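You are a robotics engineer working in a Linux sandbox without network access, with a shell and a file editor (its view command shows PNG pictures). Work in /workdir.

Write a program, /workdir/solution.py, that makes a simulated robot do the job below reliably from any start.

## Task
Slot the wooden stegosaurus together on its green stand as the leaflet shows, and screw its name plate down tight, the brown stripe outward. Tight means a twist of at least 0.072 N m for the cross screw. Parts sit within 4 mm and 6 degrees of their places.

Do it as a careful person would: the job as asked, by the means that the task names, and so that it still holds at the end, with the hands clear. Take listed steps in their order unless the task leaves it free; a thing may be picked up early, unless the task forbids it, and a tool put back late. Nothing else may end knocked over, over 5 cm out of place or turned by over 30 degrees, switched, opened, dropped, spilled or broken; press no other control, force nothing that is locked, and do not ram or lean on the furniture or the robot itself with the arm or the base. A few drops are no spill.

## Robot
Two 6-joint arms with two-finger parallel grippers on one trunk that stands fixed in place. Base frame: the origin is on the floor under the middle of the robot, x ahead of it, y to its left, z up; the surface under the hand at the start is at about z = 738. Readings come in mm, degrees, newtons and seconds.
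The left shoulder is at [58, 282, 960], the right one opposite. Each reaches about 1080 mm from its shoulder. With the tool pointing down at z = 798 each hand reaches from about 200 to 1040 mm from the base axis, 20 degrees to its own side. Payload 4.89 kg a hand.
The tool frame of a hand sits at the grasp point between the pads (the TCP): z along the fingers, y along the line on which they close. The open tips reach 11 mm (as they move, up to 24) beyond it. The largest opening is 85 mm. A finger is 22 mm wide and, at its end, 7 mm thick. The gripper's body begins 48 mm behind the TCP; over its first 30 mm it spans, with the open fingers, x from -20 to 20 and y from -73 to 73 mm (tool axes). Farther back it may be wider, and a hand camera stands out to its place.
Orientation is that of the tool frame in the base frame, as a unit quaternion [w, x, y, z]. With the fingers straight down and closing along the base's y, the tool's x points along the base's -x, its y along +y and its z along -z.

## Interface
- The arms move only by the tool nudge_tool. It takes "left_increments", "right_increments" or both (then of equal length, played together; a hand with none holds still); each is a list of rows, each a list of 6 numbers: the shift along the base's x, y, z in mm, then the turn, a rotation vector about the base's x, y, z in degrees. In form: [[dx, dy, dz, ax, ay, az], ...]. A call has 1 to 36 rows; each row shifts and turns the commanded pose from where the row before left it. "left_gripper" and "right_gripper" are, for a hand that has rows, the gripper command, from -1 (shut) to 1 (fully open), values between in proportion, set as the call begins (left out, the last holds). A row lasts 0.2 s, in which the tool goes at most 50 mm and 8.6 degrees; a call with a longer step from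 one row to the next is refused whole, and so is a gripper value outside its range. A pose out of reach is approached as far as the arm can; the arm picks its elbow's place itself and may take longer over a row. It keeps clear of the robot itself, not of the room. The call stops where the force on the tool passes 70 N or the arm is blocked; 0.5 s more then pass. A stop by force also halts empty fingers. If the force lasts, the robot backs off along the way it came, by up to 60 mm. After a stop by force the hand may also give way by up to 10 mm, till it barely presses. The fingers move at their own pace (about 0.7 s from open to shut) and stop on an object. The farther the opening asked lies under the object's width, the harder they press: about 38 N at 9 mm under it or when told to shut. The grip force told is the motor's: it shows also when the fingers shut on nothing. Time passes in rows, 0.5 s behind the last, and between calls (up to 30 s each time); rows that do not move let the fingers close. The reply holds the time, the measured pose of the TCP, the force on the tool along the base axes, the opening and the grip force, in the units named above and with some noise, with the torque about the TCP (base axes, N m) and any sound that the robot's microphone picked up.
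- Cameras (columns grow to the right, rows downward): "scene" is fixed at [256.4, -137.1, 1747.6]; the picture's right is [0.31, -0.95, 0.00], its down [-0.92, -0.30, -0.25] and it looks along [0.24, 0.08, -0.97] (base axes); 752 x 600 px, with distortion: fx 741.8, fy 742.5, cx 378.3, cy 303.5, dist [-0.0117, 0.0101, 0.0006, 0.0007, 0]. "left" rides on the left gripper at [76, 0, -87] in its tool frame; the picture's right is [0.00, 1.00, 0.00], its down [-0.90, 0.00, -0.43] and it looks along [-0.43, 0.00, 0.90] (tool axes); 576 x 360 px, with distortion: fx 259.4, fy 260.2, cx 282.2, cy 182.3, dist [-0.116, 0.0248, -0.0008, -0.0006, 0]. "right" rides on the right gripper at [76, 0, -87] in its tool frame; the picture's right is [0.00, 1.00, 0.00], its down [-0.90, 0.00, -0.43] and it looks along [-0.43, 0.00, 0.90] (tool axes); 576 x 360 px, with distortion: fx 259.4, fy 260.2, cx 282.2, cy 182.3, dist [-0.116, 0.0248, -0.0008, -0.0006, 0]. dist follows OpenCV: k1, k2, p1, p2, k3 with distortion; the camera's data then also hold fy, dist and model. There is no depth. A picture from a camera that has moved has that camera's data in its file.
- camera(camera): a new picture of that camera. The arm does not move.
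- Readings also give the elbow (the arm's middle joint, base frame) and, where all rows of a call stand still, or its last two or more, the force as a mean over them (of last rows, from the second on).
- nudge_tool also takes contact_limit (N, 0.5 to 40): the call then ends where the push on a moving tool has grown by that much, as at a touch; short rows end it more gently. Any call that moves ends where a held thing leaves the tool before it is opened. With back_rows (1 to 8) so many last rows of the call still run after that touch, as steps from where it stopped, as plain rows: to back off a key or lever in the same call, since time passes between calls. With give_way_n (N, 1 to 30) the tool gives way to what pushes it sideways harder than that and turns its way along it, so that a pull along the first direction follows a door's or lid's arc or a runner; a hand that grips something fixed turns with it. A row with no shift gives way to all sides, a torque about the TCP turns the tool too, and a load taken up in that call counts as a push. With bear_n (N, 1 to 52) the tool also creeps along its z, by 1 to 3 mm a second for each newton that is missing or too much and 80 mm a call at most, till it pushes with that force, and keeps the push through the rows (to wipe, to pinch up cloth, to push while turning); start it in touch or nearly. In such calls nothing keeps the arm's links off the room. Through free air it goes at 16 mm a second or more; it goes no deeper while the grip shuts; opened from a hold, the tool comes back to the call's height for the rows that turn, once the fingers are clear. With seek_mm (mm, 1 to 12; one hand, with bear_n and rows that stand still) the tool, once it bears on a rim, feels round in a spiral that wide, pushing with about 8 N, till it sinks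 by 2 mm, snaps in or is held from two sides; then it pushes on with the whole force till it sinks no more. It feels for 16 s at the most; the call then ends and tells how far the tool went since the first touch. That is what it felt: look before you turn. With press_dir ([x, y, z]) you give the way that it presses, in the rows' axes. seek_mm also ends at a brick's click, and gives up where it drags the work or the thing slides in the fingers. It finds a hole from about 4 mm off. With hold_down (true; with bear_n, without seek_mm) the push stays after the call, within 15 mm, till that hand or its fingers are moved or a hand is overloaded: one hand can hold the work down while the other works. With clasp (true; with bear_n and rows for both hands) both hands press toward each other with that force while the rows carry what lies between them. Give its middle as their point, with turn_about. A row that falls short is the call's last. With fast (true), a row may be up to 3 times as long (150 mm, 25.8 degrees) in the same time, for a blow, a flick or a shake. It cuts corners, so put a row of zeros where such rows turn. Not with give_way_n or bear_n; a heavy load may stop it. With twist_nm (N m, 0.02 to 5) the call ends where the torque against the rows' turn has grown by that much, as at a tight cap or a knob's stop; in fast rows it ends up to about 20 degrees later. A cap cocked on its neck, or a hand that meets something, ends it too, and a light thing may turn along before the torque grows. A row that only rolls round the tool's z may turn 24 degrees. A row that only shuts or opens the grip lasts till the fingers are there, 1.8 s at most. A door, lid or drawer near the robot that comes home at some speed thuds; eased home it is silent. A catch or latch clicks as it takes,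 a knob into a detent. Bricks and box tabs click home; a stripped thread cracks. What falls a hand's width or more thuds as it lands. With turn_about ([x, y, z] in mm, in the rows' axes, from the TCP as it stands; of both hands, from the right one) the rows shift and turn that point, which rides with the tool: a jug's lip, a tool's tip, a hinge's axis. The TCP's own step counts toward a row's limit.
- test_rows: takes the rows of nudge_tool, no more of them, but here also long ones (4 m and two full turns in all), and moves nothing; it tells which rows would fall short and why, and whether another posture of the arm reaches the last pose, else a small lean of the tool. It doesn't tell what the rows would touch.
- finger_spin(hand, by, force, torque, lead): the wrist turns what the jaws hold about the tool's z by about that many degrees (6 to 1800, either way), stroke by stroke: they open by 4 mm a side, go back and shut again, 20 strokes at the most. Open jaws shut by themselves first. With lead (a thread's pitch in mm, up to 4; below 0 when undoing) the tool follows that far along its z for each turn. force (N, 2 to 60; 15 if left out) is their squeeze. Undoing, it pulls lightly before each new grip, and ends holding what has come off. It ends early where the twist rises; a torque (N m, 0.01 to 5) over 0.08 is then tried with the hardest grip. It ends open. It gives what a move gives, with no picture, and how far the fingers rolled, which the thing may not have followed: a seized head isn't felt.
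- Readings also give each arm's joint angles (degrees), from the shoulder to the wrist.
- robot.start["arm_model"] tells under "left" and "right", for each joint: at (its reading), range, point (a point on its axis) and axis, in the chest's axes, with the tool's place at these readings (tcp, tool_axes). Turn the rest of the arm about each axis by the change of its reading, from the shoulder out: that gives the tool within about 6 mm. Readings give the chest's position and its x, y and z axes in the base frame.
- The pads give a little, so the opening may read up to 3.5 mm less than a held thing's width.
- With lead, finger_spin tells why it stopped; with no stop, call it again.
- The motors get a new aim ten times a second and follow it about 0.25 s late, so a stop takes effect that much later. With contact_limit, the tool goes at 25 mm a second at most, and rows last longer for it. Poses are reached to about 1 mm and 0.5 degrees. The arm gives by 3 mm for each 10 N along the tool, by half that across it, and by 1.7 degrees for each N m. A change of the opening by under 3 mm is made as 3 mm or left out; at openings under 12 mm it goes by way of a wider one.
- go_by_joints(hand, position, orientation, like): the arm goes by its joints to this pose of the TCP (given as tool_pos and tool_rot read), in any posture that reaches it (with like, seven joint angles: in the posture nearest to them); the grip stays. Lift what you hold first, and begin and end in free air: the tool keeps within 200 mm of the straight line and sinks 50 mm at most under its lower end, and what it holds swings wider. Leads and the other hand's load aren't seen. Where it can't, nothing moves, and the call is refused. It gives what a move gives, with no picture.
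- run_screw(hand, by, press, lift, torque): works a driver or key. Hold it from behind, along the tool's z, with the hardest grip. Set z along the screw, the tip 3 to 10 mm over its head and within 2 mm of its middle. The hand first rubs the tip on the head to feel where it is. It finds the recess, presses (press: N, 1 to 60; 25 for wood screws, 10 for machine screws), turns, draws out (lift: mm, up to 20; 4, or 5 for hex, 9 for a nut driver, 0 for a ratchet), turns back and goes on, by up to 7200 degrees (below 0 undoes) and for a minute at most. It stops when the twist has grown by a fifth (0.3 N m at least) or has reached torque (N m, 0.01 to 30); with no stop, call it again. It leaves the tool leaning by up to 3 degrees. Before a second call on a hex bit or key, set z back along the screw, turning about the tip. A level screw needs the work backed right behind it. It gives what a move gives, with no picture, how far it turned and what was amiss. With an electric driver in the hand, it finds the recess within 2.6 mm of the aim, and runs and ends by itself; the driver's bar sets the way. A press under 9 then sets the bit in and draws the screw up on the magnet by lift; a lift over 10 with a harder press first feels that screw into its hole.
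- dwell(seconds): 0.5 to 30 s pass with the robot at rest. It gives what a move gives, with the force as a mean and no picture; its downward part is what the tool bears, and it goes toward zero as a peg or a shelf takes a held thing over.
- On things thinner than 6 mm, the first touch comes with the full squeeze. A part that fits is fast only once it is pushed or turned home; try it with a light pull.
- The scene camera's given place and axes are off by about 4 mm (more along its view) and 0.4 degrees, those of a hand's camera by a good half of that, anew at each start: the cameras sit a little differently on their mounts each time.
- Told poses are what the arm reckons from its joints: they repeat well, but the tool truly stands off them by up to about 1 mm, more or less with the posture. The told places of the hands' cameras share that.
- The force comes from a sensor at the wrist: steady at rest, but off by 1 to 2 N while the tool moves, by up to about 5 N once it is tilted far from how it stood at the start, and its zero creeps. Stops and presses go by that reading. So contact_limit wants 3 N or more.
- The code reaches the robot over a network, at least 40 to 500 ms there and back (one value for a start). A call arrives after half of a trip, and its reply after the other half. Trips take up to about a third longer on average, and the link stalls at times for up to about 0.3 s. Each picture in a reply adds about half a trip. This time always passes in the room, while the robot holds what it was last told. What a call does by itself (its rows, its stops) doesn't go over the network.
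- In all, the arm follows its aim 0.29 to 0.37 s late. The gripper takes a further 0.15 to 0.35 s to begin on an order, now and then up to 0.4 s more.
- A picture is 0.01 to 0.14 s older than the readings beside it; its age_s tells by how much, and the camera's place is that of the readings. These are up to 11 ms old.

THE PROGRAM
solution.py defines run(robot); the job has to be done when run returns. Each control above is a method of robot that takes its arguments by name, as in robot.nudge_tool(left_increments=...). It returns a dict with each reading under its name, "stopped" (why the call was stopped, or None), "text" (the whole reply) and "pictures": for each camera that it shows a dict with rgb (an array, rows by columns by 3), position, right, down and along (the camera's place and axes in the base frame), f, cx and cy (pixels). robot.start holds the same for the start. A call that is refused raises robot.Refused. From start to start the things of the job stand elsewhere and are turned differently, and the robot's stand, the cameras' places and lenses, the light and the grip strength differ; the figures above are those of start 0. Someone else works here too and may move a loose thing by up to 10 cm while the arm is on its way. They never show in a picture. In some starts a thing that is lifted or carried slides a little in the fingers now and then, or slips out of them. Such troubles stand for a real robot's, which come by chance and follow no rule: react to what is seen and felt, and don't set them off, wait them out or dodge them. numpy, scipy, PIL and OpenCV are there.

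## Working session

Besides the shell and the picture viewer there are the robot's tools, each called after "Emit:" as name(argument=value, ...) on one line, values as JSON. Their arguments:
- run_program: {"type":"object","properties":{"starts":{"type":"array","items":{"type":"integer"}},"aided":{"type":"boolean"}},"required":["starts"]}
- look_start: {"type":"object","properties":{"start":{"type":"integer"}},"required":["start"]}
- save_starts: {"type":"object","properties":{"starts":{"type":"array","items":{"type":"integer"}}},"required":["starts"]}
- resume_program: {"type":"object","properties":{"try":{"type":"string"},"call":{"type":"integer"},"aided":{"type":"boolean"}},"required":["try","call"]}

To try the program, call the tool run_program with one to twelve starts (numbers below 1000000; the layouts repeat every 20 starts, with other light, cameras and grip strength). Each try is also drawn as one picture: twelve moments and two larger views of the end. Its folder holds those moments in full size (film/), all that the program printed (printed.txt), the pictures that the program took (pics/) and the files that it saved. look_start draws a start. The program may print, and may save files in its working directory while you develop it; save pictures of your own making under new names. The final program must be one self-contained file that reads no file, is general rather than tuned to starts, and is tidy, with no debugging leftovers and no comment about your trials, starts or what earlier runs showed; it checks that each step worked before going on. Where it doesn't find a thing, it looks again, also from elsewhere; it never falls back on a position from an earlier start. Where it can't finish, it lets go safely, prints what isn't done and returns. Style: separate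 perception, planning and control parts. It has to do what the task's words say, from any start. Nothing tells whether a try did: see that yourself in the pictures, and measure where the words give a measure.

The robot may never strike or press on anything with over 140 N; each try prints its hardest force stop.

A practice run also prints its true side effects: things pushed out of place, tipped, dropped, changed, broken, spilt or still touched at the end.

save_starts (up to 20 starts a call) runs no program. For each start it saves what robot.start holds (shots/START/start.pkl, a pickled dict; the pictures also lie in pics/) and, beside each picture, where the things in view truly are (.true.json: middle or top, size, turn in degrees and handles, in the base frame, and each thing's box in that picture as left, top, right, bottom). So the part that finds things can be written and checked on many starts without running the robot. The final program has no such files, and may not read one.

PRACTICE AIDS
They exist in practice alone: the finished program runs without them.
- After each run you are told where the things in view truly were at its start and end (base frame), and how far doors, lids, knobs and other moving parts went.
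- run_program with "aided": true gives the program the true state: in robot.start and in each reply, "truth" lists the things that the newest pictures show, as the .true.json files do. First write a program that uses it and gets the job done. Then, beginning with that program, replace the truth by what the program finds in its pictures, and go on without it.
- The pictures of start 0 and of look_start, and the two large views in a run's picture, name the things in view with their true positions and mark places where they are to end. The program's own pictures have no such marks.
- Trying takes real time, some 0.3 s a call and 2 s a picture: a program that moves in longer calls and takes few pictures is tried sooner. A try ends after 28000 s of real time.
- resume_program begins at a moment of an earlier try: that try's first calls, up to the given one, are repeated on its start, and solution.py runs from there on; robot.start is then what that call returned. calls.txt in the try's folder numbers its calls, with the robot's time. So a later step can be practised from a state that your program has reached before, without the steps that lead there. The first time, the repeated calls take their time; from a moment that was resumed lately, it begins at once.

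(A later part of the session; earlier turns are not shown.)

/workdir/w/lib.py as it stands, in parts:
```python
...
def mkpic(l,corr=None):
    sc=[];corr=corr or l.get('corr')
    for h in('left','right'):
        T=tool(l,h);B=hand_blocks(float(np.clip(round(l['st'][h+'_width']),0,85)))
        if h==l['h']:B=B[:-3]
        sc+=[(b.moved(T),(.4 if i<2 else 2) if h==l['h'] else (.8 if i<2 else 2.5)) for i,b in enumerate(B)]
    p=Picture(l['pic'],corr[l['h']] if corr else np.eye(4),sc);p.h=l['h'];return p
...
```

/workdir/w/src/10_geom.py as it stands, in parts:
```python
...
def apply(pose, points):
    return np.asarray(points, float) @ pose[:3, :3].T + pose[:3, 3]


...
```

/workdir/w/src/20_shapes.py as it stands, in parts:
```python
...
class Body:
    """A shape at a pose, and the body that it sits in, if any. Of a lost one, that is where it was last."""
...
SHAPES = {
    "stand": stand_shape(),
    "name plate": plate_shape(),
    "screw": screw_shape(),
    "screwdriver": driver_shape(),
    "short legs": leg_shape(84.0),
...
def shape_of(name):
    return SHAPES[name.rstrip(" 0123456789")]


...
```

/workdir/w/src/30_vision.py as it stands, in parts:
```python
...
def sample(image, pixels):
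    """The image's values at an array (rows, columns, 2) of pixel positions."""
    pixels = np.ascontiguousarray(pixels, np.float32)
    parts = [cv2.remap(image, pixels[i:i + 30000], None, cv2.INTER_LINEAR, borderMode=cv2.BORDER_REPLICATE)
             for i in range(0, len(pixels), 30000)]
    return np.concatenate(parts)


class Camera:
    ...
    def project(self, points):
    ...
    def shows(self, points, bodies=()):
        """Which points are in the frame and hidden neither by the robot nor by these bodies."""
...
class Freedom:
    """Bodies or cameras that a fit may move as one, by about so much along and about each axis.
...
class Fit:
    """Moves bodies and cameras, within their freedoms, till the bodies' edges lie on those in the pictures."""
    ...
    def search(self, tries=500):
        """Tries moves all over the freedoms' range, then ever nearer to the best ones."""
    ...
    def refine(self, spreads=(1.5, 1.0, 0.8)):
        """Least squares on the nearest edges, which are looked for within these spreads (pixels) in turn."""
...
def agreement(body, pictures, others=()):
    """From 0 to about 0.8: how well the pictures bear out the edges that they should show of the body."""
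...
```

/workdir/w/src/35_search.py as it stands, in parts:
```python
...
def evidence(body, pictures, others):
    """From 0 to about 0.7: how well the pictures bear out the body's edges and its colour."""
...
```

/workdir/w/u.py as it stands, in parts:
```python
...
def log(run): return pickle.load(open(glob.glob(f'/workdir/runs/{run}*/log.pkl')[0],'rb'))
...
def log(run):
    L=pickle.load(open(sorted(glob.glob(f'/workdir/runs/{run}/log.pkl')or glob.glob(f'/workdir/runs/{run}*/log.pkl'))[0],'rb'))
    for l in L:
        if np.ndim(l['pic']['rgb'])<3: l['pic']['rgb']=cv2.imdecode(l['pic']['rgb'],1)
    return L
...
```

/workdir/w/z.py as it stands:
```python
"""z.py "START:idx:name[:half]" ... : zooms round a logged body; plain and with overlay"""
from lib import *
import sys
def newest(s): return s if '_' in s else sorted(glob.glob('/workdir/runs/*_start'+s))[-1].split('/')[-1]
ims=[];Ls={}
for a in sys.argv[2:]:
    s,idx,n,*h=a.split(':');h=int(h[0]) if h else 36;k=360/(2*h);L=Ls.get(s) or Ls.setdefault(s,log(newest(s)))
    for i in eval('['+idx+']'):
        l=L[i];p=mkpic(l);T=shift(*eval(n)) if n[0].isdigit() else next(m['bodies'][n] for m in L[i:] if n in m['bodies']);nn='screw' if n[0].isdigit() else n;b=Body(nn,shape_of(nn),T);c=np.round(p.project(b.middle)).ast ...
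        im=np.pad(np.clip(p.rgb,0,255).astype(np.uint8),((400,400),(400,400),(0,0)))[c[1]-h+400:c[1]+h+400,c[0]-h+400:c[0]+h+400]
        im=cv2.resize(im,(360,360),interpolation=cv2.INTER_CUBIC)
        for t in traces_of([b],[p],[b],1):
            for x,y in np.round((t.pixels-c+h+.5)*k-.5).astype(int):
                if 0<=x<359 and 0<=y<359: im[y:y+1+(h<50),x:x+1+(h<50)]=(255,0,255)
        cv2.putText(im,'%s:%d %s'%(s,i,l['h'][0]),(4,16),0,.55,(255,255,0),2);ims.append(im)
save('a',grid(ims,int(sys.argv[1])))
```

```bash
cd /workdir/w
cat src/30_vision.py; python z.py 4 "032_start45:96,107,118,129,130,131,132,133:orange rib:70"
```

```text
# ======================================================================================
# Perception: pictures, and fitting shapes to them
# ======================================================================================

def camera_pose(data):
    return frame(data["position"], data["along"], data["down"])


def ramp(values, zero, one):
    return np.clip((values - zero) / (one - zero), 0, 1)


def sample(image, pixels):
    """The image's values at an array (rows, columns, 2) of pixel positions."""
    pixels = np.ascontiguousarray(pixels, np.float32)
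    parts = [cv2.remap(image, pixels[i:i + 30000], None, cv2.INTER_LINEAR, borderMode=cv2.BORDER_REPLICATE)
             for i in range(0, len(pixels), 30000)]
    return np.concatenate(parts)


class Camera:
    """A lens at a pose, and the robot's own blocks that stand in its view, each with a margin."""

    def __init__(self, data, pose, screens=()):
        self.pose, self.screens = pose, list(screens)
        self.focal = np.array([data["f"], data.get("fy", data["f"])], float)
        self.centre = np.array([data["cx"], data["cy"]], float)
        self.lens = np.array(data.get("dist", np.zeros(5)), float)
        self.size = np.array(np.shape(data["rgb"])[1::-1])

    @property
    def eye(self):
        return self.pose[:3, 3]

    def project(self, points):
        local = (points - self.eye) @ self.pose[:3, :3]
        depth = np.maximum(local[..., 2], 1.0)
        x, y = np.clip(local[..., 0] / depth, -4, 4), np.clip(local[..., 1] / depth, -4, 4)
        k1, k2, p1, p2, k3 = self.lens
        r = x * x + y * y
        gain = 1 + r * (k1 + r * (k2 + r * k3))
        bent = [x * gain + 2 * p1 * x * y + p2 * (r + 2 * x * x), y * gain + p1 * (r + 2 * y * y) + 2 * p2 * x * y]
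        return np.stack(bent, -1) * self.focal + self.centre

    def on_level(self, pixels, z):
        """Where the rays through these pixels meet the level z."""
        matrix = np.array([[self.focal[0], 0, self.centre[0]], [0, self.focal[1], self.centre[1]], [0, 0, 1]])
        flat = cv2.undistortPoints(np.asarray(pixels, float).reshape(-1, 1, 2), matrix, self.lens)[:, 0]
        rays = np.c_[flat, np.ones(len(flat))] @ self.pose[:3, :3].T
        return self.eye + rays * ((z - self.eye[2]) / np.minimum(rays[:, 2:], -1e-3))

    def shows(self, points, bodies=()):
        """Which points are in the frame and hidden neither by the robot nor by these bodies."""
        pixels = self.project(points)
        seen = np.all((pixels > 3) & (pixels < self.size - 4), axis=1)
        for block, margin in self.screens:
            seen[seen] = ~block.hides(points[seen], self.eye, margin)
        rays = unit(points - self.eye)
        for body in bodies:
            near = seen & (norm(np.cross(rays, body.middle - self.eye)) < body.shape.radius)
            if near.any():
                back = inverse(body.pose)
                local, eye = apply(back, points[near]), apply(back, self.eye)
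                seen[near] = ~np.any([block.hides(local, eye) for block in body.shape.blocks], axis=0)
        return seen


class Picture(Camera):
    """What a camera saw, white-balanced."""

    def __init__(self, data, correction=np.eye(4), screens=()):
        self.told = camera_pose(data)
        super().__init__(data, self.told @ correction, screens)
        self.rgb = self._balanced(np.asarray(data["rgb"], np.float32))
        self._tints = {}

    @staticmethod
    def _balanced(rgb):
        pixels = rgb[::4, ::4].reshape(-1, 3)
        top = pixels.max(1)
        grey = pixels[(top > 50) & (top < 240) & (top - pixels.min(1) < 0.25 * top)]
        if len(grey) < 100:
            return rgb
        cast = np.median(grey / grey.mean(1, keepdims=True), axis=0)
        return rgb * np.float32(130 / np.median(grey) / cast)

    def blank(self, mask, points):
        """Clears the part of a mask that a convex thing with these points covers."""
        rays = points - self.eye
        pixels = self.project(points[rays @ self.pose[:3, 2] > 0.4 * norm(rays)])
        if len(pixels):
            cv2.fillConvexPoly(mask, cv2.convexHull(np.int32(np.round(pixels))), 0)

    def open_view(self):
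        """1 for each pixel that the robot doesn't cover."""
        mask = np.ones(self.size[::-1], np.float32)
        for block, _ in self.screens:
            self.blank(mask, block.skin(15))
        return cv2.erode(mask, np.ones((9, 9), np.uint8), borderValue=0)

    def tint(self, colour):
        """For each pixel, from 0 to 1, how well it has this colour."""
        if colour not in self._tints:
            hue, saturation, value = cv2.split(cv2.cvtColor(cv2.GaussianBlur(self.rgb, (0, 0), 0.7), cv2.COLOR_RGB2HSV))
            first, last, low, high, dim = COLOURS[colour]
            hue = (hue + 30) % 360 - 30
            match = ramp(hue, first - 1.5, first + 1.5) * ramp(hue, last + 1.5, last - 1.5) * ramp(value, 0.8 * dim, 1.2 * dim)
            match *= ramp(saturation, low - 0.05, low + 0.05) * ramp(saturation, high + 0.1, high)
            self._tints = dict(list(self._tints.items())[-2:] + [(colour, match)])
        return self._tints[colour]


class Trace:
    """A body's edges as a picture should show them, and what that picture has across each of them."""

    STEP = 0.5

    def __init__(self, body, picture, others, reach):
        shape, rotation = body.shape, body.pose[:3, :3]
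        self.body, self.picture = body, picture
        sight = unit(apply(inverse(body.pose), picture.eye) - shape.points)
        left, right = (sight * shape.left).sum(1), (sight * shape.right).sum(1)
        outline = (left > 0) != (right > 0)
        keep = outline | (shape.sharp & (np.minimum(left, right) > 0.15))
        keep &= np.abs((sight * shape.tangents).sum(1)) < 0.985
        keep[keep] = picture.shows(apply(body.pose, shape.points[keep]), {body, *others})
        self.points = apply(body.pose, shape.points[keep])
        if not len(self.points):
            return
        self.outline = outline[keep]
        self.pixels = picture.project(self.points)
        along = unit(picture.project(self.points + 0.1 * shape.tangents[keep] @ rotation.T) - self.pixels)
        outward = picture.project(self.points + 0.1 * (shape.left + shape.right)[keep] @ rotation.T) - self.pixels
        self.normals = along[:, ::-1] * (1, -1)
        self.normals[(self.normals * outward).sum(1) < 0] *= -1
        self.offsets = np.arange(-np.ceil(reach), np.ceil(reach) + 0.1, self.STEP)
        self._read(along, self.outline & shape.tinted[keep])

    def _read(self, along, tinted):
        across, along = self.normals[:, None], along[:, None]
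        line = self.pixels[:, None] + self.offsets[:, None] * across
        inner, outer = ([sample(self.picture.rgb, line + side * across + k * along) for k in (-1.2, 0, 1.2)]
                        for side in (-0.75, 0.75))
        level = (sum(inner) + sum(outer)).mean(2) / 6 + 40
        self.contrast = norm(sum(outer) - sum(inner)) / 3 / level
        sideways = norm(inner[2] + outer[2] - inner[0] - outer[0]) / 3.2 / level
        clean = np.maximum(self.contrast - sideways, 0)
        self.merit = clean / (clean + 0.08)
        if self.body.shape.colour:
            tint = self.picture.tint(self.body.shape.colour)
            inside, outside = sample(tint, line - 1.5 * across), sample(tint, line + 1.5 * across)
            self.merit *= np.where(tinted[:, None], 0.5 + 0.8 * inside - 0.35 * outside, 0.8)

    def pull(self):
        """For each sample, the pixels that it moves along its normal for a mm along each base axis."""
        moved = self.picture.project(self.points[:, None] + 0.1 * np.eye(3)) - self.pixels[:, None]
        return 10 * (moved * self.normals[:, None]).sum(2)

    def nearest(self, spread):
        """For each sample, the offset of the best edge near it and that edge's merit."""
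        c, rows = self.contrast, np.arange(len(self.points))
        peaks = (c[:, 1:-1] >= c[:, :-2]) & (c[:, 1:-1] > c[:, 2:])
        merit = self.merit[:, 1:-1] * peaks
        best = np.argmax(merit * np.exp(-0.5 * (self.offsets[1:-1] / spread) ** 2), axis=1)
        before, at, after = c[rows, best], c[rows, best + 1], c[rows, best + 2]
        between = np.clip(0.5 * (after - before) / np.maximum(2 * at - before - after, 1e-6), -0.5, 0.5)
        return self.offsets[best + 1] + self.STEP * between, merit[rows, best]


def traces_of(bodies, pictures, others, reach):
    traces = [Trace(body, picture, others, reach) for body in bodies for picture in pictures]
    return [trace for trace in traces if len(trace.points)]


class Freedom:
    """Bodies or cameras that a fit may move as one, by about so much along and about each axis.

    The axes are given in the frame of the first mover; with separately, in each mover's own.
    """

    def __init__(self, movers, spread, axes=np.eye(4), separately=False):
        self.movers, self.axes, self.separately = list(movers), axes, separately
        self.free = np.flatnonzero(spread)
        self.spread = np.array(spread, float)[self.free]

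    def _frame(self, mover):
        return (mover if self.separately else self.movers[0]).pose @ self.axes

    def slope(self, trace, pull):
        for mover, sign in ((trace.body, 1), (trace.picture, -1)):
            if mover in self.movers:
                pose = self._frame(mover)
                moment = np.radians(np.cross(trace.points - pose[:3, 3], pull))
                return sign * np.c_[pull @ pose[:3, :3], moment @ pose[:3, :3]][:, self.free] * self.spread
        return np.zeros((len(pull), len(self.free)))

    def move(self, amounts):
        twist = np.zeros(6)
        twist[self.free] = amounts * self.spread
        step = shift(*twist[:3]) @ turn(*twist[3:])
        for mover, pose in [(mover, self._frame(mover)) for mover in self.movers]:
            mover.pose = pose @ step @ inverse(pose) @ mover.pose
            mover.pose = frame(mover.pose[:3, 3], mover.pose[:3, 2], mover.pose[:3, 1])


class Fit:
    """Moves bodies and cameras, within their freedoms, till the bodies' edges lie on those in the pictures."""

    def __init__(self, bodies, pictures, freedoms, others=()):
        self.bodies, self.pictures, self.freedoms = bodies, pictures, freedoms
        self.others = {*bodies, *others}
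        self.moved = np.zeros(sum(len(freedom.free) for freedom in freedoms))

    def _linearised(self, reach):
        traces = traces_of(self.bodies, self.pictures, self.others, reach)
        pulls = [trace.pull() for trace in traces]
        rows = [np.hstack([f.slope(trace, pull) for f in self.freedoms]) for trace, pull in zip(traces, pulls)]
        return traces, np.vstack(rows) if rows else None

    def _move(self, step):
        self.moved += step
        for freedom in self.freedoms:
            freedom.move(step[:len(freedom.free)])
            step = step[len(freedom.free):]

    def search(self, tries=500):
        """Tries moves all over the freedoms' range, then ever nearer to the best ones."""
        traces, slope = self._linearised(1)
        if not traces:
            return self
        reach = float(np.clip(2.5 * np.percentile(norm(slope), 90), 4, 36))
        traces, slope = self._linearised(reach)
        random = np.random.default_rng(0)
        chosen = random.permutation(len(slope))[:500]
        merit, slope = np.vstack([trace.merit for trace in traces])[chosen].astype(np.float32), slope[chosen]
        merit[:, [0, -1]] = 0
        best, width = np.zeros((1, len(self.moved))), 1.0
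        for _ in range(9):
            blur = max(0.8, 0.12 * width * reach)
            smooth = cv2.GaussianBlur(merit, (2 * int(3 * blur) + 1, 1), blur)
            moves = best[random.integers(len(best), size=tries)] + width * random.normal(size=(tries, best.shape[1]))
            moves = np.vstack([best, moves])
            columns = np.clip(np.rint(moves @ slope.T / Trace.STEP).astype(int) + merit.shape[1] // 2, 0, merit.shape[1] - 1)
            scores = smooth[np.arange(len(slope)), columns].mean(1) - 0.002 * ((moves + self.moved) ** 2).sum(1)
            best, width = moves[np.argsort(-scores)[:20]], width * 0.6
        self._move(best[0])
        return self

    def refine(self, spreads=(1.5, 1.0, 0.8)):
        """Least squares on the nearest edges, which are looked for within these spreads (pixels) in turn."""
        for spread in spreads:
            traces, slope = self._linearised(2.5 * spread + 1)
            if not traces:
                break
            offsets, merit = map(np.concatenate, zip(*[trace.nearest(spread) for trace in traces]))
            step = np.zeros_like(self.moved)
            for _ in range(5):
                weights = merit ** 2 / (1 + ((offsets - slope @ step) / (0.5 * spread)) ** 2) ** 2
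                normal = (slope.T * weights) @ slope + np.eye(len(step))
                step = np.linalg.solve(normal, (slope.T * weights) @ offsets - self.moved)
            self._move(step)
        return self


def agreement(body, pictures, others=()):
    """From 0 to about 0.8: how well the pictures bear out the edges that they should show of the body."""
    found = [trace.nearest(1.0) for trace in traces_of([body], pictures, others, 3)]
    if not found:
        return 0.0
    offsets, merit = map(np.concatenate, zip(*found))
    return float((merit * np.exp(-0.5 * (offsets / 0.7) ** 2)).sum() / (len(merit) + 8))
```

View /workdir/w/a.png

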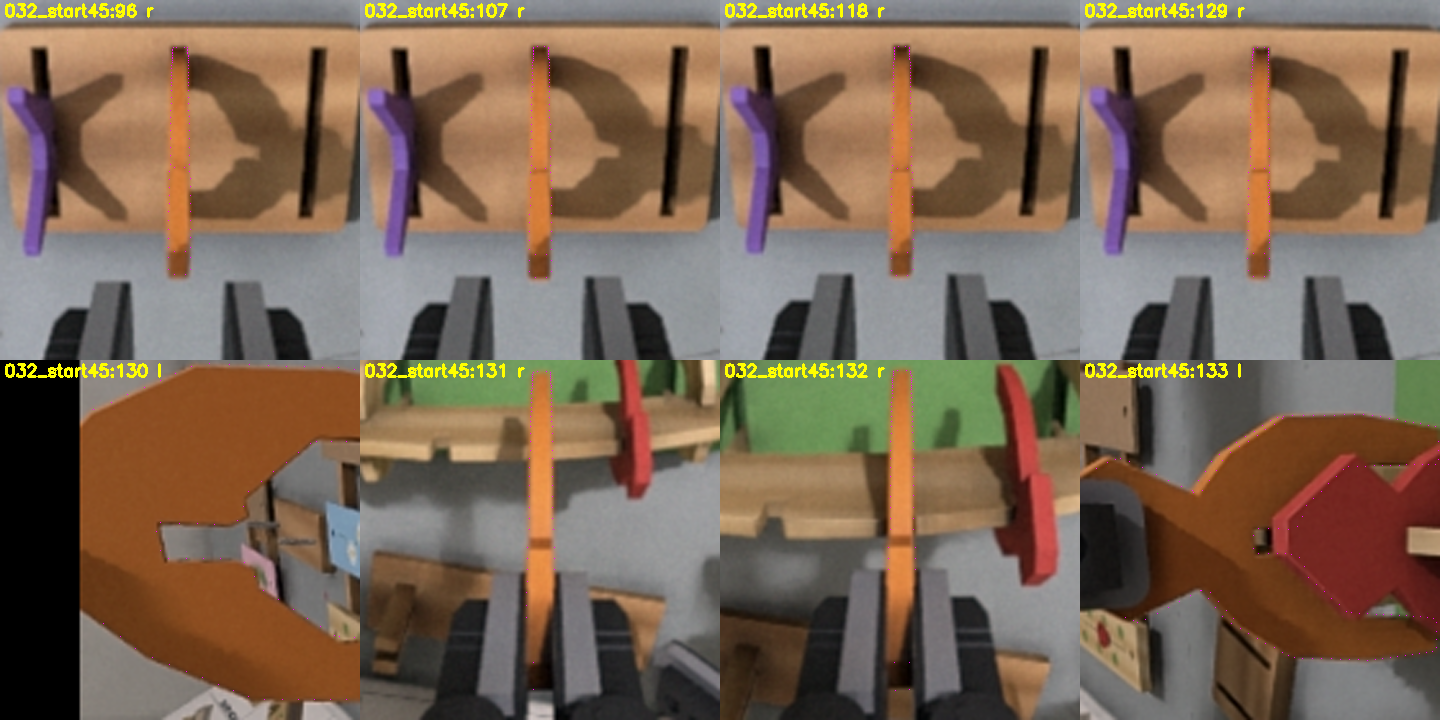

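```bash
cd /workdir/w; grep -n -A16 "^COLOURS" src/20_shapes.py; cat > t30.py <<'E'
from lib import *
import sys
for r in sorted(glob.glob('/workdir/runs/0[23]*_start*/log.pkl')):
    r=r.split('/')[-2]
    try: L=log(r)
    except Exception: continue
    o=''
    for i,l in enumerate(L[:-1]):
        if l['tag'].startswith('take') and l['bodies'] and 'screw ' not in l['tag'] and (i==0 or L[i-1]['tag']!=l['tag']):
            n=l['tag'][5:];p=mkpic(l);B={m:Body(m,shape_of(m),T) for m,T in l['bodies'].items() if m in SHAPES};b=B[n]
            Fit([b],[p],[Freedom([b],(1.5,1.5,.3,0,0,2))],B.values()).search().refine()
            a=agreement(b,[p],B.values());e=evidence(b,[p],B.values());o+=' %s %d/%d'%(n[:3],a*100,e*100)
            if n=='orange rib':
                P=apply(b.pose,b.shape.faces);s=p.shows(P,B.values());H=cv2.cvtColor(cv2.GaussianBlur(p.rgb,(0,0),.7),cv2.COLOR_RGB2HSV)
                Q=b.shape.points.copy();Q[:,0]=0;Q=apply(b.pose,Q);t=p.shows(Q,B.values())
                o+=' (%d %s)'%(s.sum(),np.median(sample(H,p.project(Q[t])[None])[0],0).round(2))
    if o: print(r,o)
E
python t30.py
```

```text
7:COLOURS = {
8-    "green": (86, 114, 0.25, 1.0, 30),
9-    "teal": (148, 186, 0.25, 1.0, 20),
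10-    "blue": (200, 237, 0.25, 1.0, 20),
11-    "purple": (248, 302, 0.25, 1.0, 20),
12-    "red": (-7, 14, 0.50, 1.0, 30),
13-    "orange": (20, 32, 0.67, 1.0, 40),
14-    "yellow": (38, 56, 0.62, 1.0, 40),
15-    "ply": (30.5, 52, 0.30, 0.56, 40),
16-    "beech": (23.5, 31.5, 0.36, 0.60, 35),
17-    "cap": (15.5, 24.5, 0.48, 1.0, 50),
18-    "cream": (13, 55, 0.07, 0.24, 85),
19-    "white": (-40, 340, -1.0, 0.10, 175),
20-}
21-USUAL_TABLE = 738.0
22-BOARD = 5.0
23-NOTCH_WIDTH, NOTCH_DEPTH = 5.5, 12.0
023_start6  sho 76/76
024_start6  sho 74/74 tal 80/80
025_start6  bac 58/58
028_start6  bac 59/59 red 81/81 ora 61/47 (87 [ 26.6    0.74 174.81]) yel 65/65 blu 80/80 tai 75/66 hea 73/73
030_start44  nam 72/72
030_start6  nam 64/64
031_start44  nam 72/72 nam 73/73 nam 73/73 nam 73/73
031_start6  nam 64/64 nam 57/57
032_start44  nam 72/72 scr 27/27 sho 62/62 tal 77/77 bac 75/71
032_start45  nam 68/68 nam 69/69 scr 41/41 sho 57/57 tal 67/67 bac 58/58 red 62/62 ora 54/20 (96 [ 25.56   0.73 199.79]) ora 55/18 (100 [ 25.27   0.72 196.32]) ora 56/14 (83 [ 25.45   0.73 191.52]) ora 52/22 (93 [ 25.39   0.73 193.73]) yel 58/56 blu 71/71 tai 81/81 tai 42/42
032_start50  nam 63/63 scr 29/29 sho 63/63 tal 57/57 bac 53/53 red 73/73 ora 60/29 (123 [ 25.27   0.74 154.84]) ora 51/0 (131 [ 27.77   0.69 194.53])
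032_start6  nam 65/65 scr 27/27 sho 77/77 tal 83/83 bac 62/62 red 84/84 ora 71/63 (87 [ 26.23   0.75 177.95]) yel 64/64 blu 80/80 tai 87/87 hea 72/72
```

```bash
cd /workdir/w; cat src/46_room.py src/55_lookout.py; cat t19.py ed.py
```

```text
class Hand:
    """The state of an arm: its gripper, its camera, its load and the pose that it is bound for.

    Hold is the load's pose in the tool frame as last seen, and gripped the one that it had when it was taken or last slid.
    """

    LINK_RADIUS = 58.0

    def __init__(self, side, start):
        self.side, self.outward = side, 1 if side == "left" else -1
        chest = frame(start["chest position"], start["chest axes"][2], start["chest axes"][1])
        self.chain = Chain(start["arm_model"][side], chest)
        self.load = self.hold = self.gripped = self.bound = None
        self.read(start)
        self.lens = start["pictures"][side]
        self.mount, self.correction = inverse(self.pose) @ camera_pose(self.lens), np.eye(4)

    def read(self, reply):
        self.pose = shift(*reply[f"{self.side}_tool_pos"])
        self.pose[:3, :3] = Rotation.from_quat(np.roll(reply[f"{self.side}_tool_rot"], -1)).as_matrix()
        self.width = float(reply[f"{self.side}_width"])
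        self.opening = float(np.clip(round(self.width), 0, FULL_OPENING))
        self.force = np.array(reply[f"{self.side}_contact_force"], float)
        self.torque = np.array(reply[f"{self.side}_torque"], float)
        if self.load:
            self.load.pose = self.pose @ self.hold

    def limbs(self, joints):
        """Points along the middle of the upper arm, of the forearm and of the wrist."""
        corners = self.chain.forward(joints)[1]
        upper_arm = [corners[0], corners[1], corners[2] + corners[1] - corners[0], corners[2]]
        return [np.vstack([np.linspace(a, b, int(norm(b - a) / 40) + 2) for a, b in zip(line, line[1:])])
                for line in (upper_arm, corners[2:4], corners[3:])]

    def balls(self, pose):
        """The arm as an obstacle: rows of x, y, z and radius."""
        limbs = np.vstack(self.limbs(self.chain.solve(pose, strict=False)))
        return np.vstack([as_balls(apply(pose, hand_skin(self.opening)), 8), as_balls(limbs, self.LINK_RADIUS + 15)])

    def screens(self, other, pose=None):
        """The blocks of both hands that may stand in the view of this one's camera."""
        pose = self.pose if pose is None else pose
        own = [(block.moved(pose), 0.4 if i < 2 else 2.0) for i, block in enumerate(hand_blocks(self.opening)[:-3])]
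        return own + [(block.moved(other.pose), 0.8 if i < 2 else 2.5) for i, block in enumerate(hand_blocks(other.opening))]


def as_balls(points, radius):
    return np.c_[points, np.full(len(points), radius)]


class World:
    """All that is known: the height of the table, the bodies by name, and the two hands."""

    def __init__(self, hands):
        self.hands, self.table, self.bodies = hands, USUAL_TABLE, {}
        self.bench = shift(600, 0, USUAL_TABLE)
        self.fence = as_balls(np.linspace((0, 0, 700), (0, 0, 1300), 20), 60)

    def fence_off(self):
        """Marks the workplaces to either side as taken: by low things in front and by tall ones at the back."""
        stand, leaflet = self.bodies["stand"], self.bodies.get("leaflet")
        yaws = [bearing(body.pose[:3, 0]) % 180 - 90 for body in (stand, leaflet) if body]
        self.bench = shift(*stand.middle[:2], self.table) @ turn(z=np.mean(yaws))
        grid = itertools.product(range(-160, 480, 40), range(460, 800, 40), range(0, 300, 40), (1, -1))
        points = [(x, side * y, z) for x, y, z, side in grid if z < 1.4 * (x - 150) or (z == 0 and y > 500)]
        self.fence = np.vstack([self.fence, as_balls(apply(self.bench, points), 30)])

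    def parking(self, hand):
        return pointing_down([430, hand.outward * 480, self.table + 340])

    def other(self, hand):
        return self.hands[hand is self.hands[0]]

    def besides(self, *bodies):
        return [body for body in self.bodies.values() if body not in bodies]

    def group(self, body):
        """The body, followed by all that it bears."""
        return [body] + [rider for other in self.bodies.values() if other.base is body for rider in self.group(other)]

    def move(self, body, pose):
        motion = pose @ inverse(body.pose)
        for member in self.group(body):
            moved = motion @ member.pose
            member.pose = frame(moved[:3, 3], moved[:3, 2], moved[:3, 1])

    def enter(self, body):
        """Takes note of a body that was found and of what it sits in; what it bore is taken to have moved with it."""
        known = self.bodies.setdefault(body.name, body)
        self.move(known, body.pose)
        known.base, known.lost = None, False
        holder, seat = self.bodies.get(HOLDERS.get(body.name)), SEATS.get(body.name)
        if holder and known.pose[2, 2] > 0.99 and holder.shape.box.moved(holder.pose).distance([known.pose[:3, 3]])[0] < 0:
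            known.base = holder
        elif seat and seat.is_ready(self) and seat.has_entered(self, known):
            known.base = self.bodies[seat.base]
        return known


class Room:
    """The free space of one hand: among the bodies and the other arm, which is taken to be parked if the hand is alone."""

    MARGIN = 14.0

    def __init__(self, world, hand, without=(), alone=False):
        self.world, self.hand = world, hand
        bodies = world.besides(hand.load, *without)
        balls = [as_balls(body.cloud, 12 if body.name == "leaflet" else 0) for body in bodies]
        other = world.other(hand)
        poses = [world.parking(other)] if alone else [other.pose, other.bound]
        self.balls = np.vstack([world.fence, *balls, *[other.balls(pose) for pose in poses if pose is not None]])

    def clearance(self, pose, opening=None, loaded=True):
        """The least distance from the arm and its load to anything else; far below zero out of reach."""
        hand = self.hand
        joints = hand.chain.solve(pose)
        if joints is None:
            return -1000.0
        opening = hand.opening if opening is None else opening
        upper_arm, forearm, wrist = hand.limbs(joints)
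        skin, links = apply(pose, hand_skin(opening)), np.vstack([forearm, wrist])
        least = min(skin[:, 2].min(), links[:, 2].min() - hand.LINK_RADIUS) - self.world.table
        least = min(least, min(cdist(skin, upper_arm).min(), cdist(wrist, upper_arm).min() - hand.LINK_RADIUS) - 85)
        high = self.balls[self.balls[:, 2] + self.balls[:, 3] > links[:, 2].min() - 2 * hand.LINK_RADIUS]
        if len(high):
            least = min(least, (cdist(links, high[:, :3]) - high[:, 3]).min() - hand.LINK_RADIUS)
        points = apply(inverse(pose), self.balls[:, :3])
        for block in hand_blocks(opening):
            near = norm(points - block.middle) - self.balls[:, 3] < block.radius + 2 * self.MARGIN
            if near.any():
                least = min(least, (block.distance(points[near]) - self.balls[near, 3]).min())
        if hand.load and loaded:
            shape, points = hand.load.shape, apply(inverse(hand.hold), points)
            near = shape.box.distance(points) - self.balls[:, 3] < 2 * self.MARGIN
            least = (cdist(shape.cloud, points[near]) - self.balls[near, 3]).min(initial=least)
            least = min(least, apply(pose @ hand.hold, shape.cloud)[:, 2].min() - self.world.table)
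        return float(min(least, 2 * self.MARGIN))

    def is_free(self, start, end, margin):
        return all(self.clearance(pose) >= margin for pose in self.hand.chain.way(start, end, 22, 12))

    def _above(self, pose, height):
        """The pose at that height, drawn in or pushed out as far as the arm's reach demands."""
        inward = unit((self.hand.chain.points[0] - pose[:3, 3]) * (1, 1, 0))
        for distance in (0, 15, 30, -30, 60, -60, 100, 150):
            higher = shift(*(distance * inward + (height - pose[2, 3]) * UP)) @ pose
            if self.hand.chain.solve(higher) is not None:
                return higher
        return pose

    def route(self, goal):
        """The corners of a free way to the goal, as low as may be, or None."""
        start = self.hand.pose
        leave, arrive = (min(self.clearance(pose) - 1.5, self.MARGIN / 2) for pose in (start, goal))
        if arrive < -3:
            return None
        short = gap(start, goal)[0] < 60
        if self.is_free(start, goal, min(leave, arrive) if short else self.MARGIN):
            return [goal]
        lowest = max(start[2, 3], goal[2, 3])
        for height in np.arange(lowest, max(lowest + 1, self.world.table + 430), 30):
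            up, over = self._above(start, height), self._above(goal, height)
            if self.is_free(up, over, self.MARGIN) and self.is_free(start, up, leave) and self.is_free(over, goal, arrive):
                return [up, over, goal]
        return None

    def _outlooks(self, target, eye, yaws):
        """Tool poses that have the target in view from this eye, each with a cost."""
        mount = self.hand.mount
        for yaw, across, down in itertools.product(yaws, (0, -0.45, 0.45), (-0.15, -0.38)):
            upright = pointing_down([0, 0, 0], yaw)
            ray, wanted = (upright @ mount)[:3, :3] @ unit([across, down, 1]), unit(target - eye)
            lean = angle_between(ray, wanted)
            if lean < 50:
                pose = turn(*unit(np.cross(ray, wanted)) * lean) @ upright
                pose = shift(*(eye - (pose @ mount)[:3, 3])) @ pose
                yield lean / 30 + 1.5 * abs(across) - down + gap(pose, self.hand.pose)[1] / 120, pose

    def viewpoint(self, points, stations, subject=None, share=0.7, yaws=range(-180, 180, 30)):
        """A free pose from which the hand's camera sees that share of the points, else the most, else None.

        A station is the camera's bearing, elevation and distance from the points; earlier ones are preferred.
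        """
        target, hand = (points.min(0) + points.max(0)) / 2, self.hand
        options = []
        for rank, (azimuth, elevation, distance) in enumerate(stations):
            eye = target + distance * (np.cos(np.radians(elevation)) * heading(azimuth) + np.sin(np.radians(elevation)) * UP)
            outlooks = sorted(self._outlooks(target, eye, yaws), key=lambda option: option[0])[:14]
            options += [(cost + 0.4 * rank, pose) for cost, pose in outlooks]
        best, most = None, 0.0 if share else -1.0
        for _, pose in sorted(options, key=lambda option: option[0]):
            if self.clearance(pose) < self.MARGIN + 2:
                continue
            camera = Camera(hand.lens, pose @ hand.mount, hand.screens(self.world.other(hand), pose))
            seen = camera.shows(points, self.world.besides(subject)).mean()
            if seen > most + 0.05 and self.route(pose):
                best, most = pose, seen
                if seen >= share:
                    break
        return best


class Lookout:
    """Takes the cameras about, and keeps the world up to date with what they see."""

    STOCK = ("leaflet", "backbone", "backbone rest", "orange rib", "yellow rib", "red rib", "blue rib", "tail spikes",
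             *RACKS, "tall legs", "short legs", "screwdriver", "fittings stand", "name plate", "head")
    OVERVIEW = [(180, 80, 440), (180, 70, 450), (180, 55, 450)]

    def __init__(self, rig):
        self.rig, self.world = rig, rig.world
        self.screw_places = []

    def survey(self):
        """Calibrates both cameras on the stand and finds the things around it."""
        pictures = []
        for arm in self.rig.arms:
            arm.move(raised(arm.pose, max(0.0, self.world.table + 340 - arm.pose[2, 3])), opening=FULL_OPENING)
        for arm in self.rig.arms:
            self.rig.park(self.world.other(arm))
            pictures += self._calibrate(arm) + self._sweep(arm)
        chart = Chart(pictures, self.middle, 480)
        for name in self.STOCK:
            body = find(name, chart, self.world)
            if body:
                self.world.enter(body)
        for body in self.world.besides():
            self.world.enter(body)
        self.world.fence_off()
        self.screw_places = self._glints(pictures, self.middle, 430, 3)

    def _glints(self, pictures, middle, span, views):
        places = glints(pictures, middle, min(span, 430), [body for body in self.world.besides() if not body.lost], 8, views)
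        local = [apply(inverse(self.world.bench), place) for place in places]
        return [place for place, (x, y, _) in zip(places, local) if abs(x) < 330 and abs(y) < 430]

    @property
    def middle(self):
        return np.r_[self.world.bodies["stand"].middle[:2], self.world.table + 3.3]

    def _stand_places(self, arm):
        level = self.world.table + STAND_HEIGHT
        if "stand" in self.world.bodies:
            yield self.world.bodies["stand"].pose[:3, 3]
        yield from green_patches([Picture(data) for data in self.rig.robot.start["pictures"].values()], level)[:3]
        for y in (0, 300, -300):
            yield from green_patches(self.rig.look(arm, [650, y, level], self.OVERVIEW), level)[:2]

    def _calibrate(self, arm):
        for place in self._stand_places(arm):
            _TAG[0] = "cal" #DEV
            pictures = self.rig.look(arm, place, self.OVERVIEW)
            stand = pictures and find_stand(pictures[0], place, self.world.table)
            if not stand:
                continue
            for yaw, elevation in ((-160, 88), (-90, 65), (0, 65), (45, 88), (90, 65)):
                stations = [(arm.outward * yaw + 180, elevation, 250), (180, 80, 250), (180, 65, 250)]
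                pictures += self.rig.look(arm, stand.pose[:3, 3], stations, yaws=[arm.outward * yaw], subject=self.world.bodies.get("stand"))
            if calibrate(stand, pictures, 6) is None:
                continue
            stand.pose[2, 3] = self._touch(arm, stand.pose[:3, 3])
            correction = calibrate(stand, pictures, 0)
            if correction is not None:
                arm.correction = correction
                self.world.table = self.world.enter(stand).pose[2, 3] - STAND_HEIGHT
                return pictures
        raise Trouble("the stand wasn't found")

    def _touch(self, arm, place):
        """The height at which the shut fingers meet a top at about this place."""
        contact = pointing_down(place + finger_reach(0) * UP, arm.outward * 90)
        self.rig.travel(arm, raised(contact, 120), opening=0)
        arm.move(raised(contact, 25))
        touched = arm.feel(raised(contact, 5)) or arm.feel(raised(contact, -6), 1.0)
        height = arm.pose[2, 3] - finger_reach(0)
        note("touch", height, place[2], touched, arm.force) #DEV
        arm.move(raised(contact, 120))
        arm.set_fingers(FULL_OPENING)
        return height if touched and abs(height - place[2]) < 5 else place[2]

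    def _sweep(self, arm, swing=0):
        """Pictures of the arm's half of the table."""
        _TAG[0] = "sweep" #DEV
        ahead = bearing(self.world.bodies["stand"].pose[:3, 0]) % 180 - 90
        yaw, pictures = ahead + arm.outward * swing, []
        for forward, sideways, elevation in ((-100, 90, 80), (-70, 290, 70), (110, 290, 65), (140, 90, 65)):
            place = self.middle + forward * heading(ahead) + arm.outward * sideways * heading(ahead + 90)
            stations = [(yaw + 180, elevation, 300), (yaw + 180, 88, 300), (180, 60, 330)]
            pictures += self.rig.look(arm, place + 30 * UP, stations, yaws=[yaw, yaw + 30, yaw - 30], share=0)
        return pictures

    def close_ups(self, points, distance, share=0.7):
        """Pictures of the points from several sides, by the nearer hand if it gets there."""
        _TAG[0] = "close" #DEV
        points = np.atleast_2d(points)
        for arm in sorted(self.rig.free_arms(), key=lambda arm: -arm.outward * points[0, 1]):
            self.rig.make_room(arm, points[0])
            pictures = []
            for azimuth in (180, 60, -60):
                stations = [(azimuth + swing, elevation, distance * scale) for scale in (1, 1.4)
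                            for elevation in (65, 80, 50) for swing in (0, 35, -35)]
                pictures += self.rig.look(arm, points, stations, share=share)
            if pictures:
                return pictures
        return []

    def _searches(self, place):
        """Ever wider sets of pictures, each with the middle and the span of what it covers."""
        if place is not None:
            place = np.r_[place[:2], self.middle[2]]
            yield self.close_ups(place + 60 * UP, 230), place, 220
        for swing in (0, -70, 70):
            pictures = []
            for arm in self.rig.free_arms():
                self.rig.park(self.world.other(arm))
                pictures += self.rig.look(arm, self.middle + 130 * UP, [(180 + swing, 80, 300)], share=0) + self._sweep(arm, swing)
            yield pictures, self.middle, 480

    def locate(self, name):
        """The body of that name, which is searched for unless its place is known."""
        known = self.world.bodies.get(name)
        if known and not known.lost:
            return known
        searches = self._searches(known.middle if known else None)
        body = self._search_screw(name, searches) if shape_of(name) is SHAPES["screw"] else self._search_part(name, searches)
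        if not body:
            raise Trouble(f"the {name} wasn't found")
        return self.world.enter(body)

    def _find_again(self, name, chart):
        """Finds a thing, and takes one that is alike at both ends not to have been turned round."""
        body, known = find(name, chart, self.world, fallen=name in SEATS), self.world.bodies.get(name)
        if body and known and name in ("stand", *RACKS) and gap(body.pose, known.pose)[1] > 90:
            body.pose = body.pose @ turn(z=180)
        return body

    def _search_part(self, name, searches):
        known = self.world.bodies.get(name)
        for pictures, middle, span in searches:
            if pictures:
                chart = Chart(pictures, middle, span)
                root = known and known.base and self._find_again(known.root.name, chart)
                if root:
                    self.world.enter(root)
                body = self._find_again(name, chart)
                note_truth(name) #DEV
                if body:
                    return body
        return None

    def _search_screw(self, name, searches):
        known = self.world.bodies.get(name)
        fresh = (place for pictures, middle, span in searches if pictures
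                 for place in self._glints(pictures, middle, span, 2)[:4])
        noted = (self.screw_places.pop(0) for _ in range(len(self.screw_places) * (not known)))
        for place in itertools.chain(noted, fresh):
            screw = find_screw(name, place, self.close_ups(place + circle(16, sides=6) @ np.eye(3)[:2], 150), self.world.besides(known))
            note_truth("cross") #DEV
            if screw:
                return screw
        return None

    def inspect(self, parts):
        """Fits parts that sit on the stand anew, from several sides; those that aren't there count as lost."""
        stand = self.locate("stand")
        points = np.vstack([part.cloud[::10] for part in parts])
        pictures = self.close_ups(points, max(200.0, 0.75 * norm(np.ptp(points, axis=0))), share=0.25)
        if not pictures:
            return
        fit_root(stand, pictures, [], self.world)
        if evidence(stand, pictures, self.world.besides()) < LIKELY:
            raise Missing(stand)
        for part in parts:
            fit_play(part, pictures, self.world)
            part.lost = evidence(part, pictures, self.world.besides()) < LIKELY
            note("inspected", part.name, evidence(part, pictures, self.world.besides()), inverse(SEATS[part.name].nearest(self.world, part)) @ part.pose) #DEV
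from lib import *
import sys,time
def world_of(s):
    st=pickle.load(open('../shots/%d/start.pkl'%s,'rb'));T=[]
    for f in glob.glob('../shots/%d/pics/*.true.json'%s):
        j=json.load(open(f));T+=[t for t in (j if isinstance(j,list) else j['things']) if 'centre' in t]
    B=true_bodies([dict(truth=T)]);w=World([Hand(h,st) for h in('left','right')])
    if 'stand' not in B: return None,T
    w.table=B['stand'].pose[2,3]-16
    for n,b in B.items():
        if n.startswith('screw '): b.pose=lying_screw([*b.pose[:2,3],w.table+3.3],bearing(b.pose[:3,0]))
        w.bodies[n]=b
    for b in w.besides(): w.enter(b)
    w.fence_off();return w,T
if __name__=='__main__':
  for s in eval(sys.argv[1]):
    w,T=world_of(s);t=time.time()
    if not w: print(s,'no stand');continue
    o='%d stand %s'%(s,np.int32(w.bodies['stand'].middle[:2]))
    for n in ['name plate','screw 1','screw 2','t1','t2',*Job.WOODWORK][:int(sys.argv[2]) if len(sys.argv)>2 else 99]:
        seat=SEATS.get(n) or Tightening.seat_on(Body('screw '+n[1],None,None));p=w.bodies.get(n if n in SEATS else 'screwdriver')
        if not p: o+=' ?'+n[:2]+n[-1]
        else:
            pl=Carry(w,p,seat.goals(w),seat.rise).plan()
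            if pl: o+=' '+''.join(x.hand.side[0] for x in pl)+('%d'%round(pl[-1].grip.cost) if pl[-1].grip.cost>1.5 else '')
            else: o+=' [%s %s %s]'%(n,np.int32(p.middle[:2]),'stop' if stopover(w,p,seat.goals(w),seat.rise) else 'tow' if n=='backbone' and towing(w,p.root) else 'NO')
        if n in SEATS:
            p=w.bodies.setdefault(n,Body(n,shape_of(n),None));p.pose=seat.goals(w)[0];p.base=w.bodies[seat.base]
            if n in COUNTERWEIGHTS and p and pl:
                a=pl[-1].hand;b=w.other(a);a.pose=pl[-1].pose@pl[-1].grip.tool;a.bound=raised(a.pose,18);a.opening=5.;b.opening=0.;b.pose=w.parking(b)
                o+='+' if any(pressing_pose(Room(w,b),w.bodies[k]) is not None for k in COUNTERWEIGHTS[n]) else '-';a.bound=None
    print(o,'%.0fs'%(time.time()-t),flush=True)
"""ed helper: sub(file, old, new) ; cut(file, start, end, new) replaces from start up to (not including) end"""
import glob
def _f(n): return glob.glob('/workdir/w/src/%s*'%n)[0] if n[0].isdigit() else '/workdir/w/'+n
def sub(n,a,b):
    s=open(_f(n)).read(); assert s.count(a)==1,(n,a,s.count(a)); open(_f(n),'w').write(s.replace(a,b))
def cut(n,a,e,b):
    s=open(_f(n)).read(); assert s.count(a)==1,(n,a,s.count(a)); i=s.index(a); j=s.index(e,i+1) if e else len(s); open(_f(n),'w').write(s[:i]+b+s[j:])
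```

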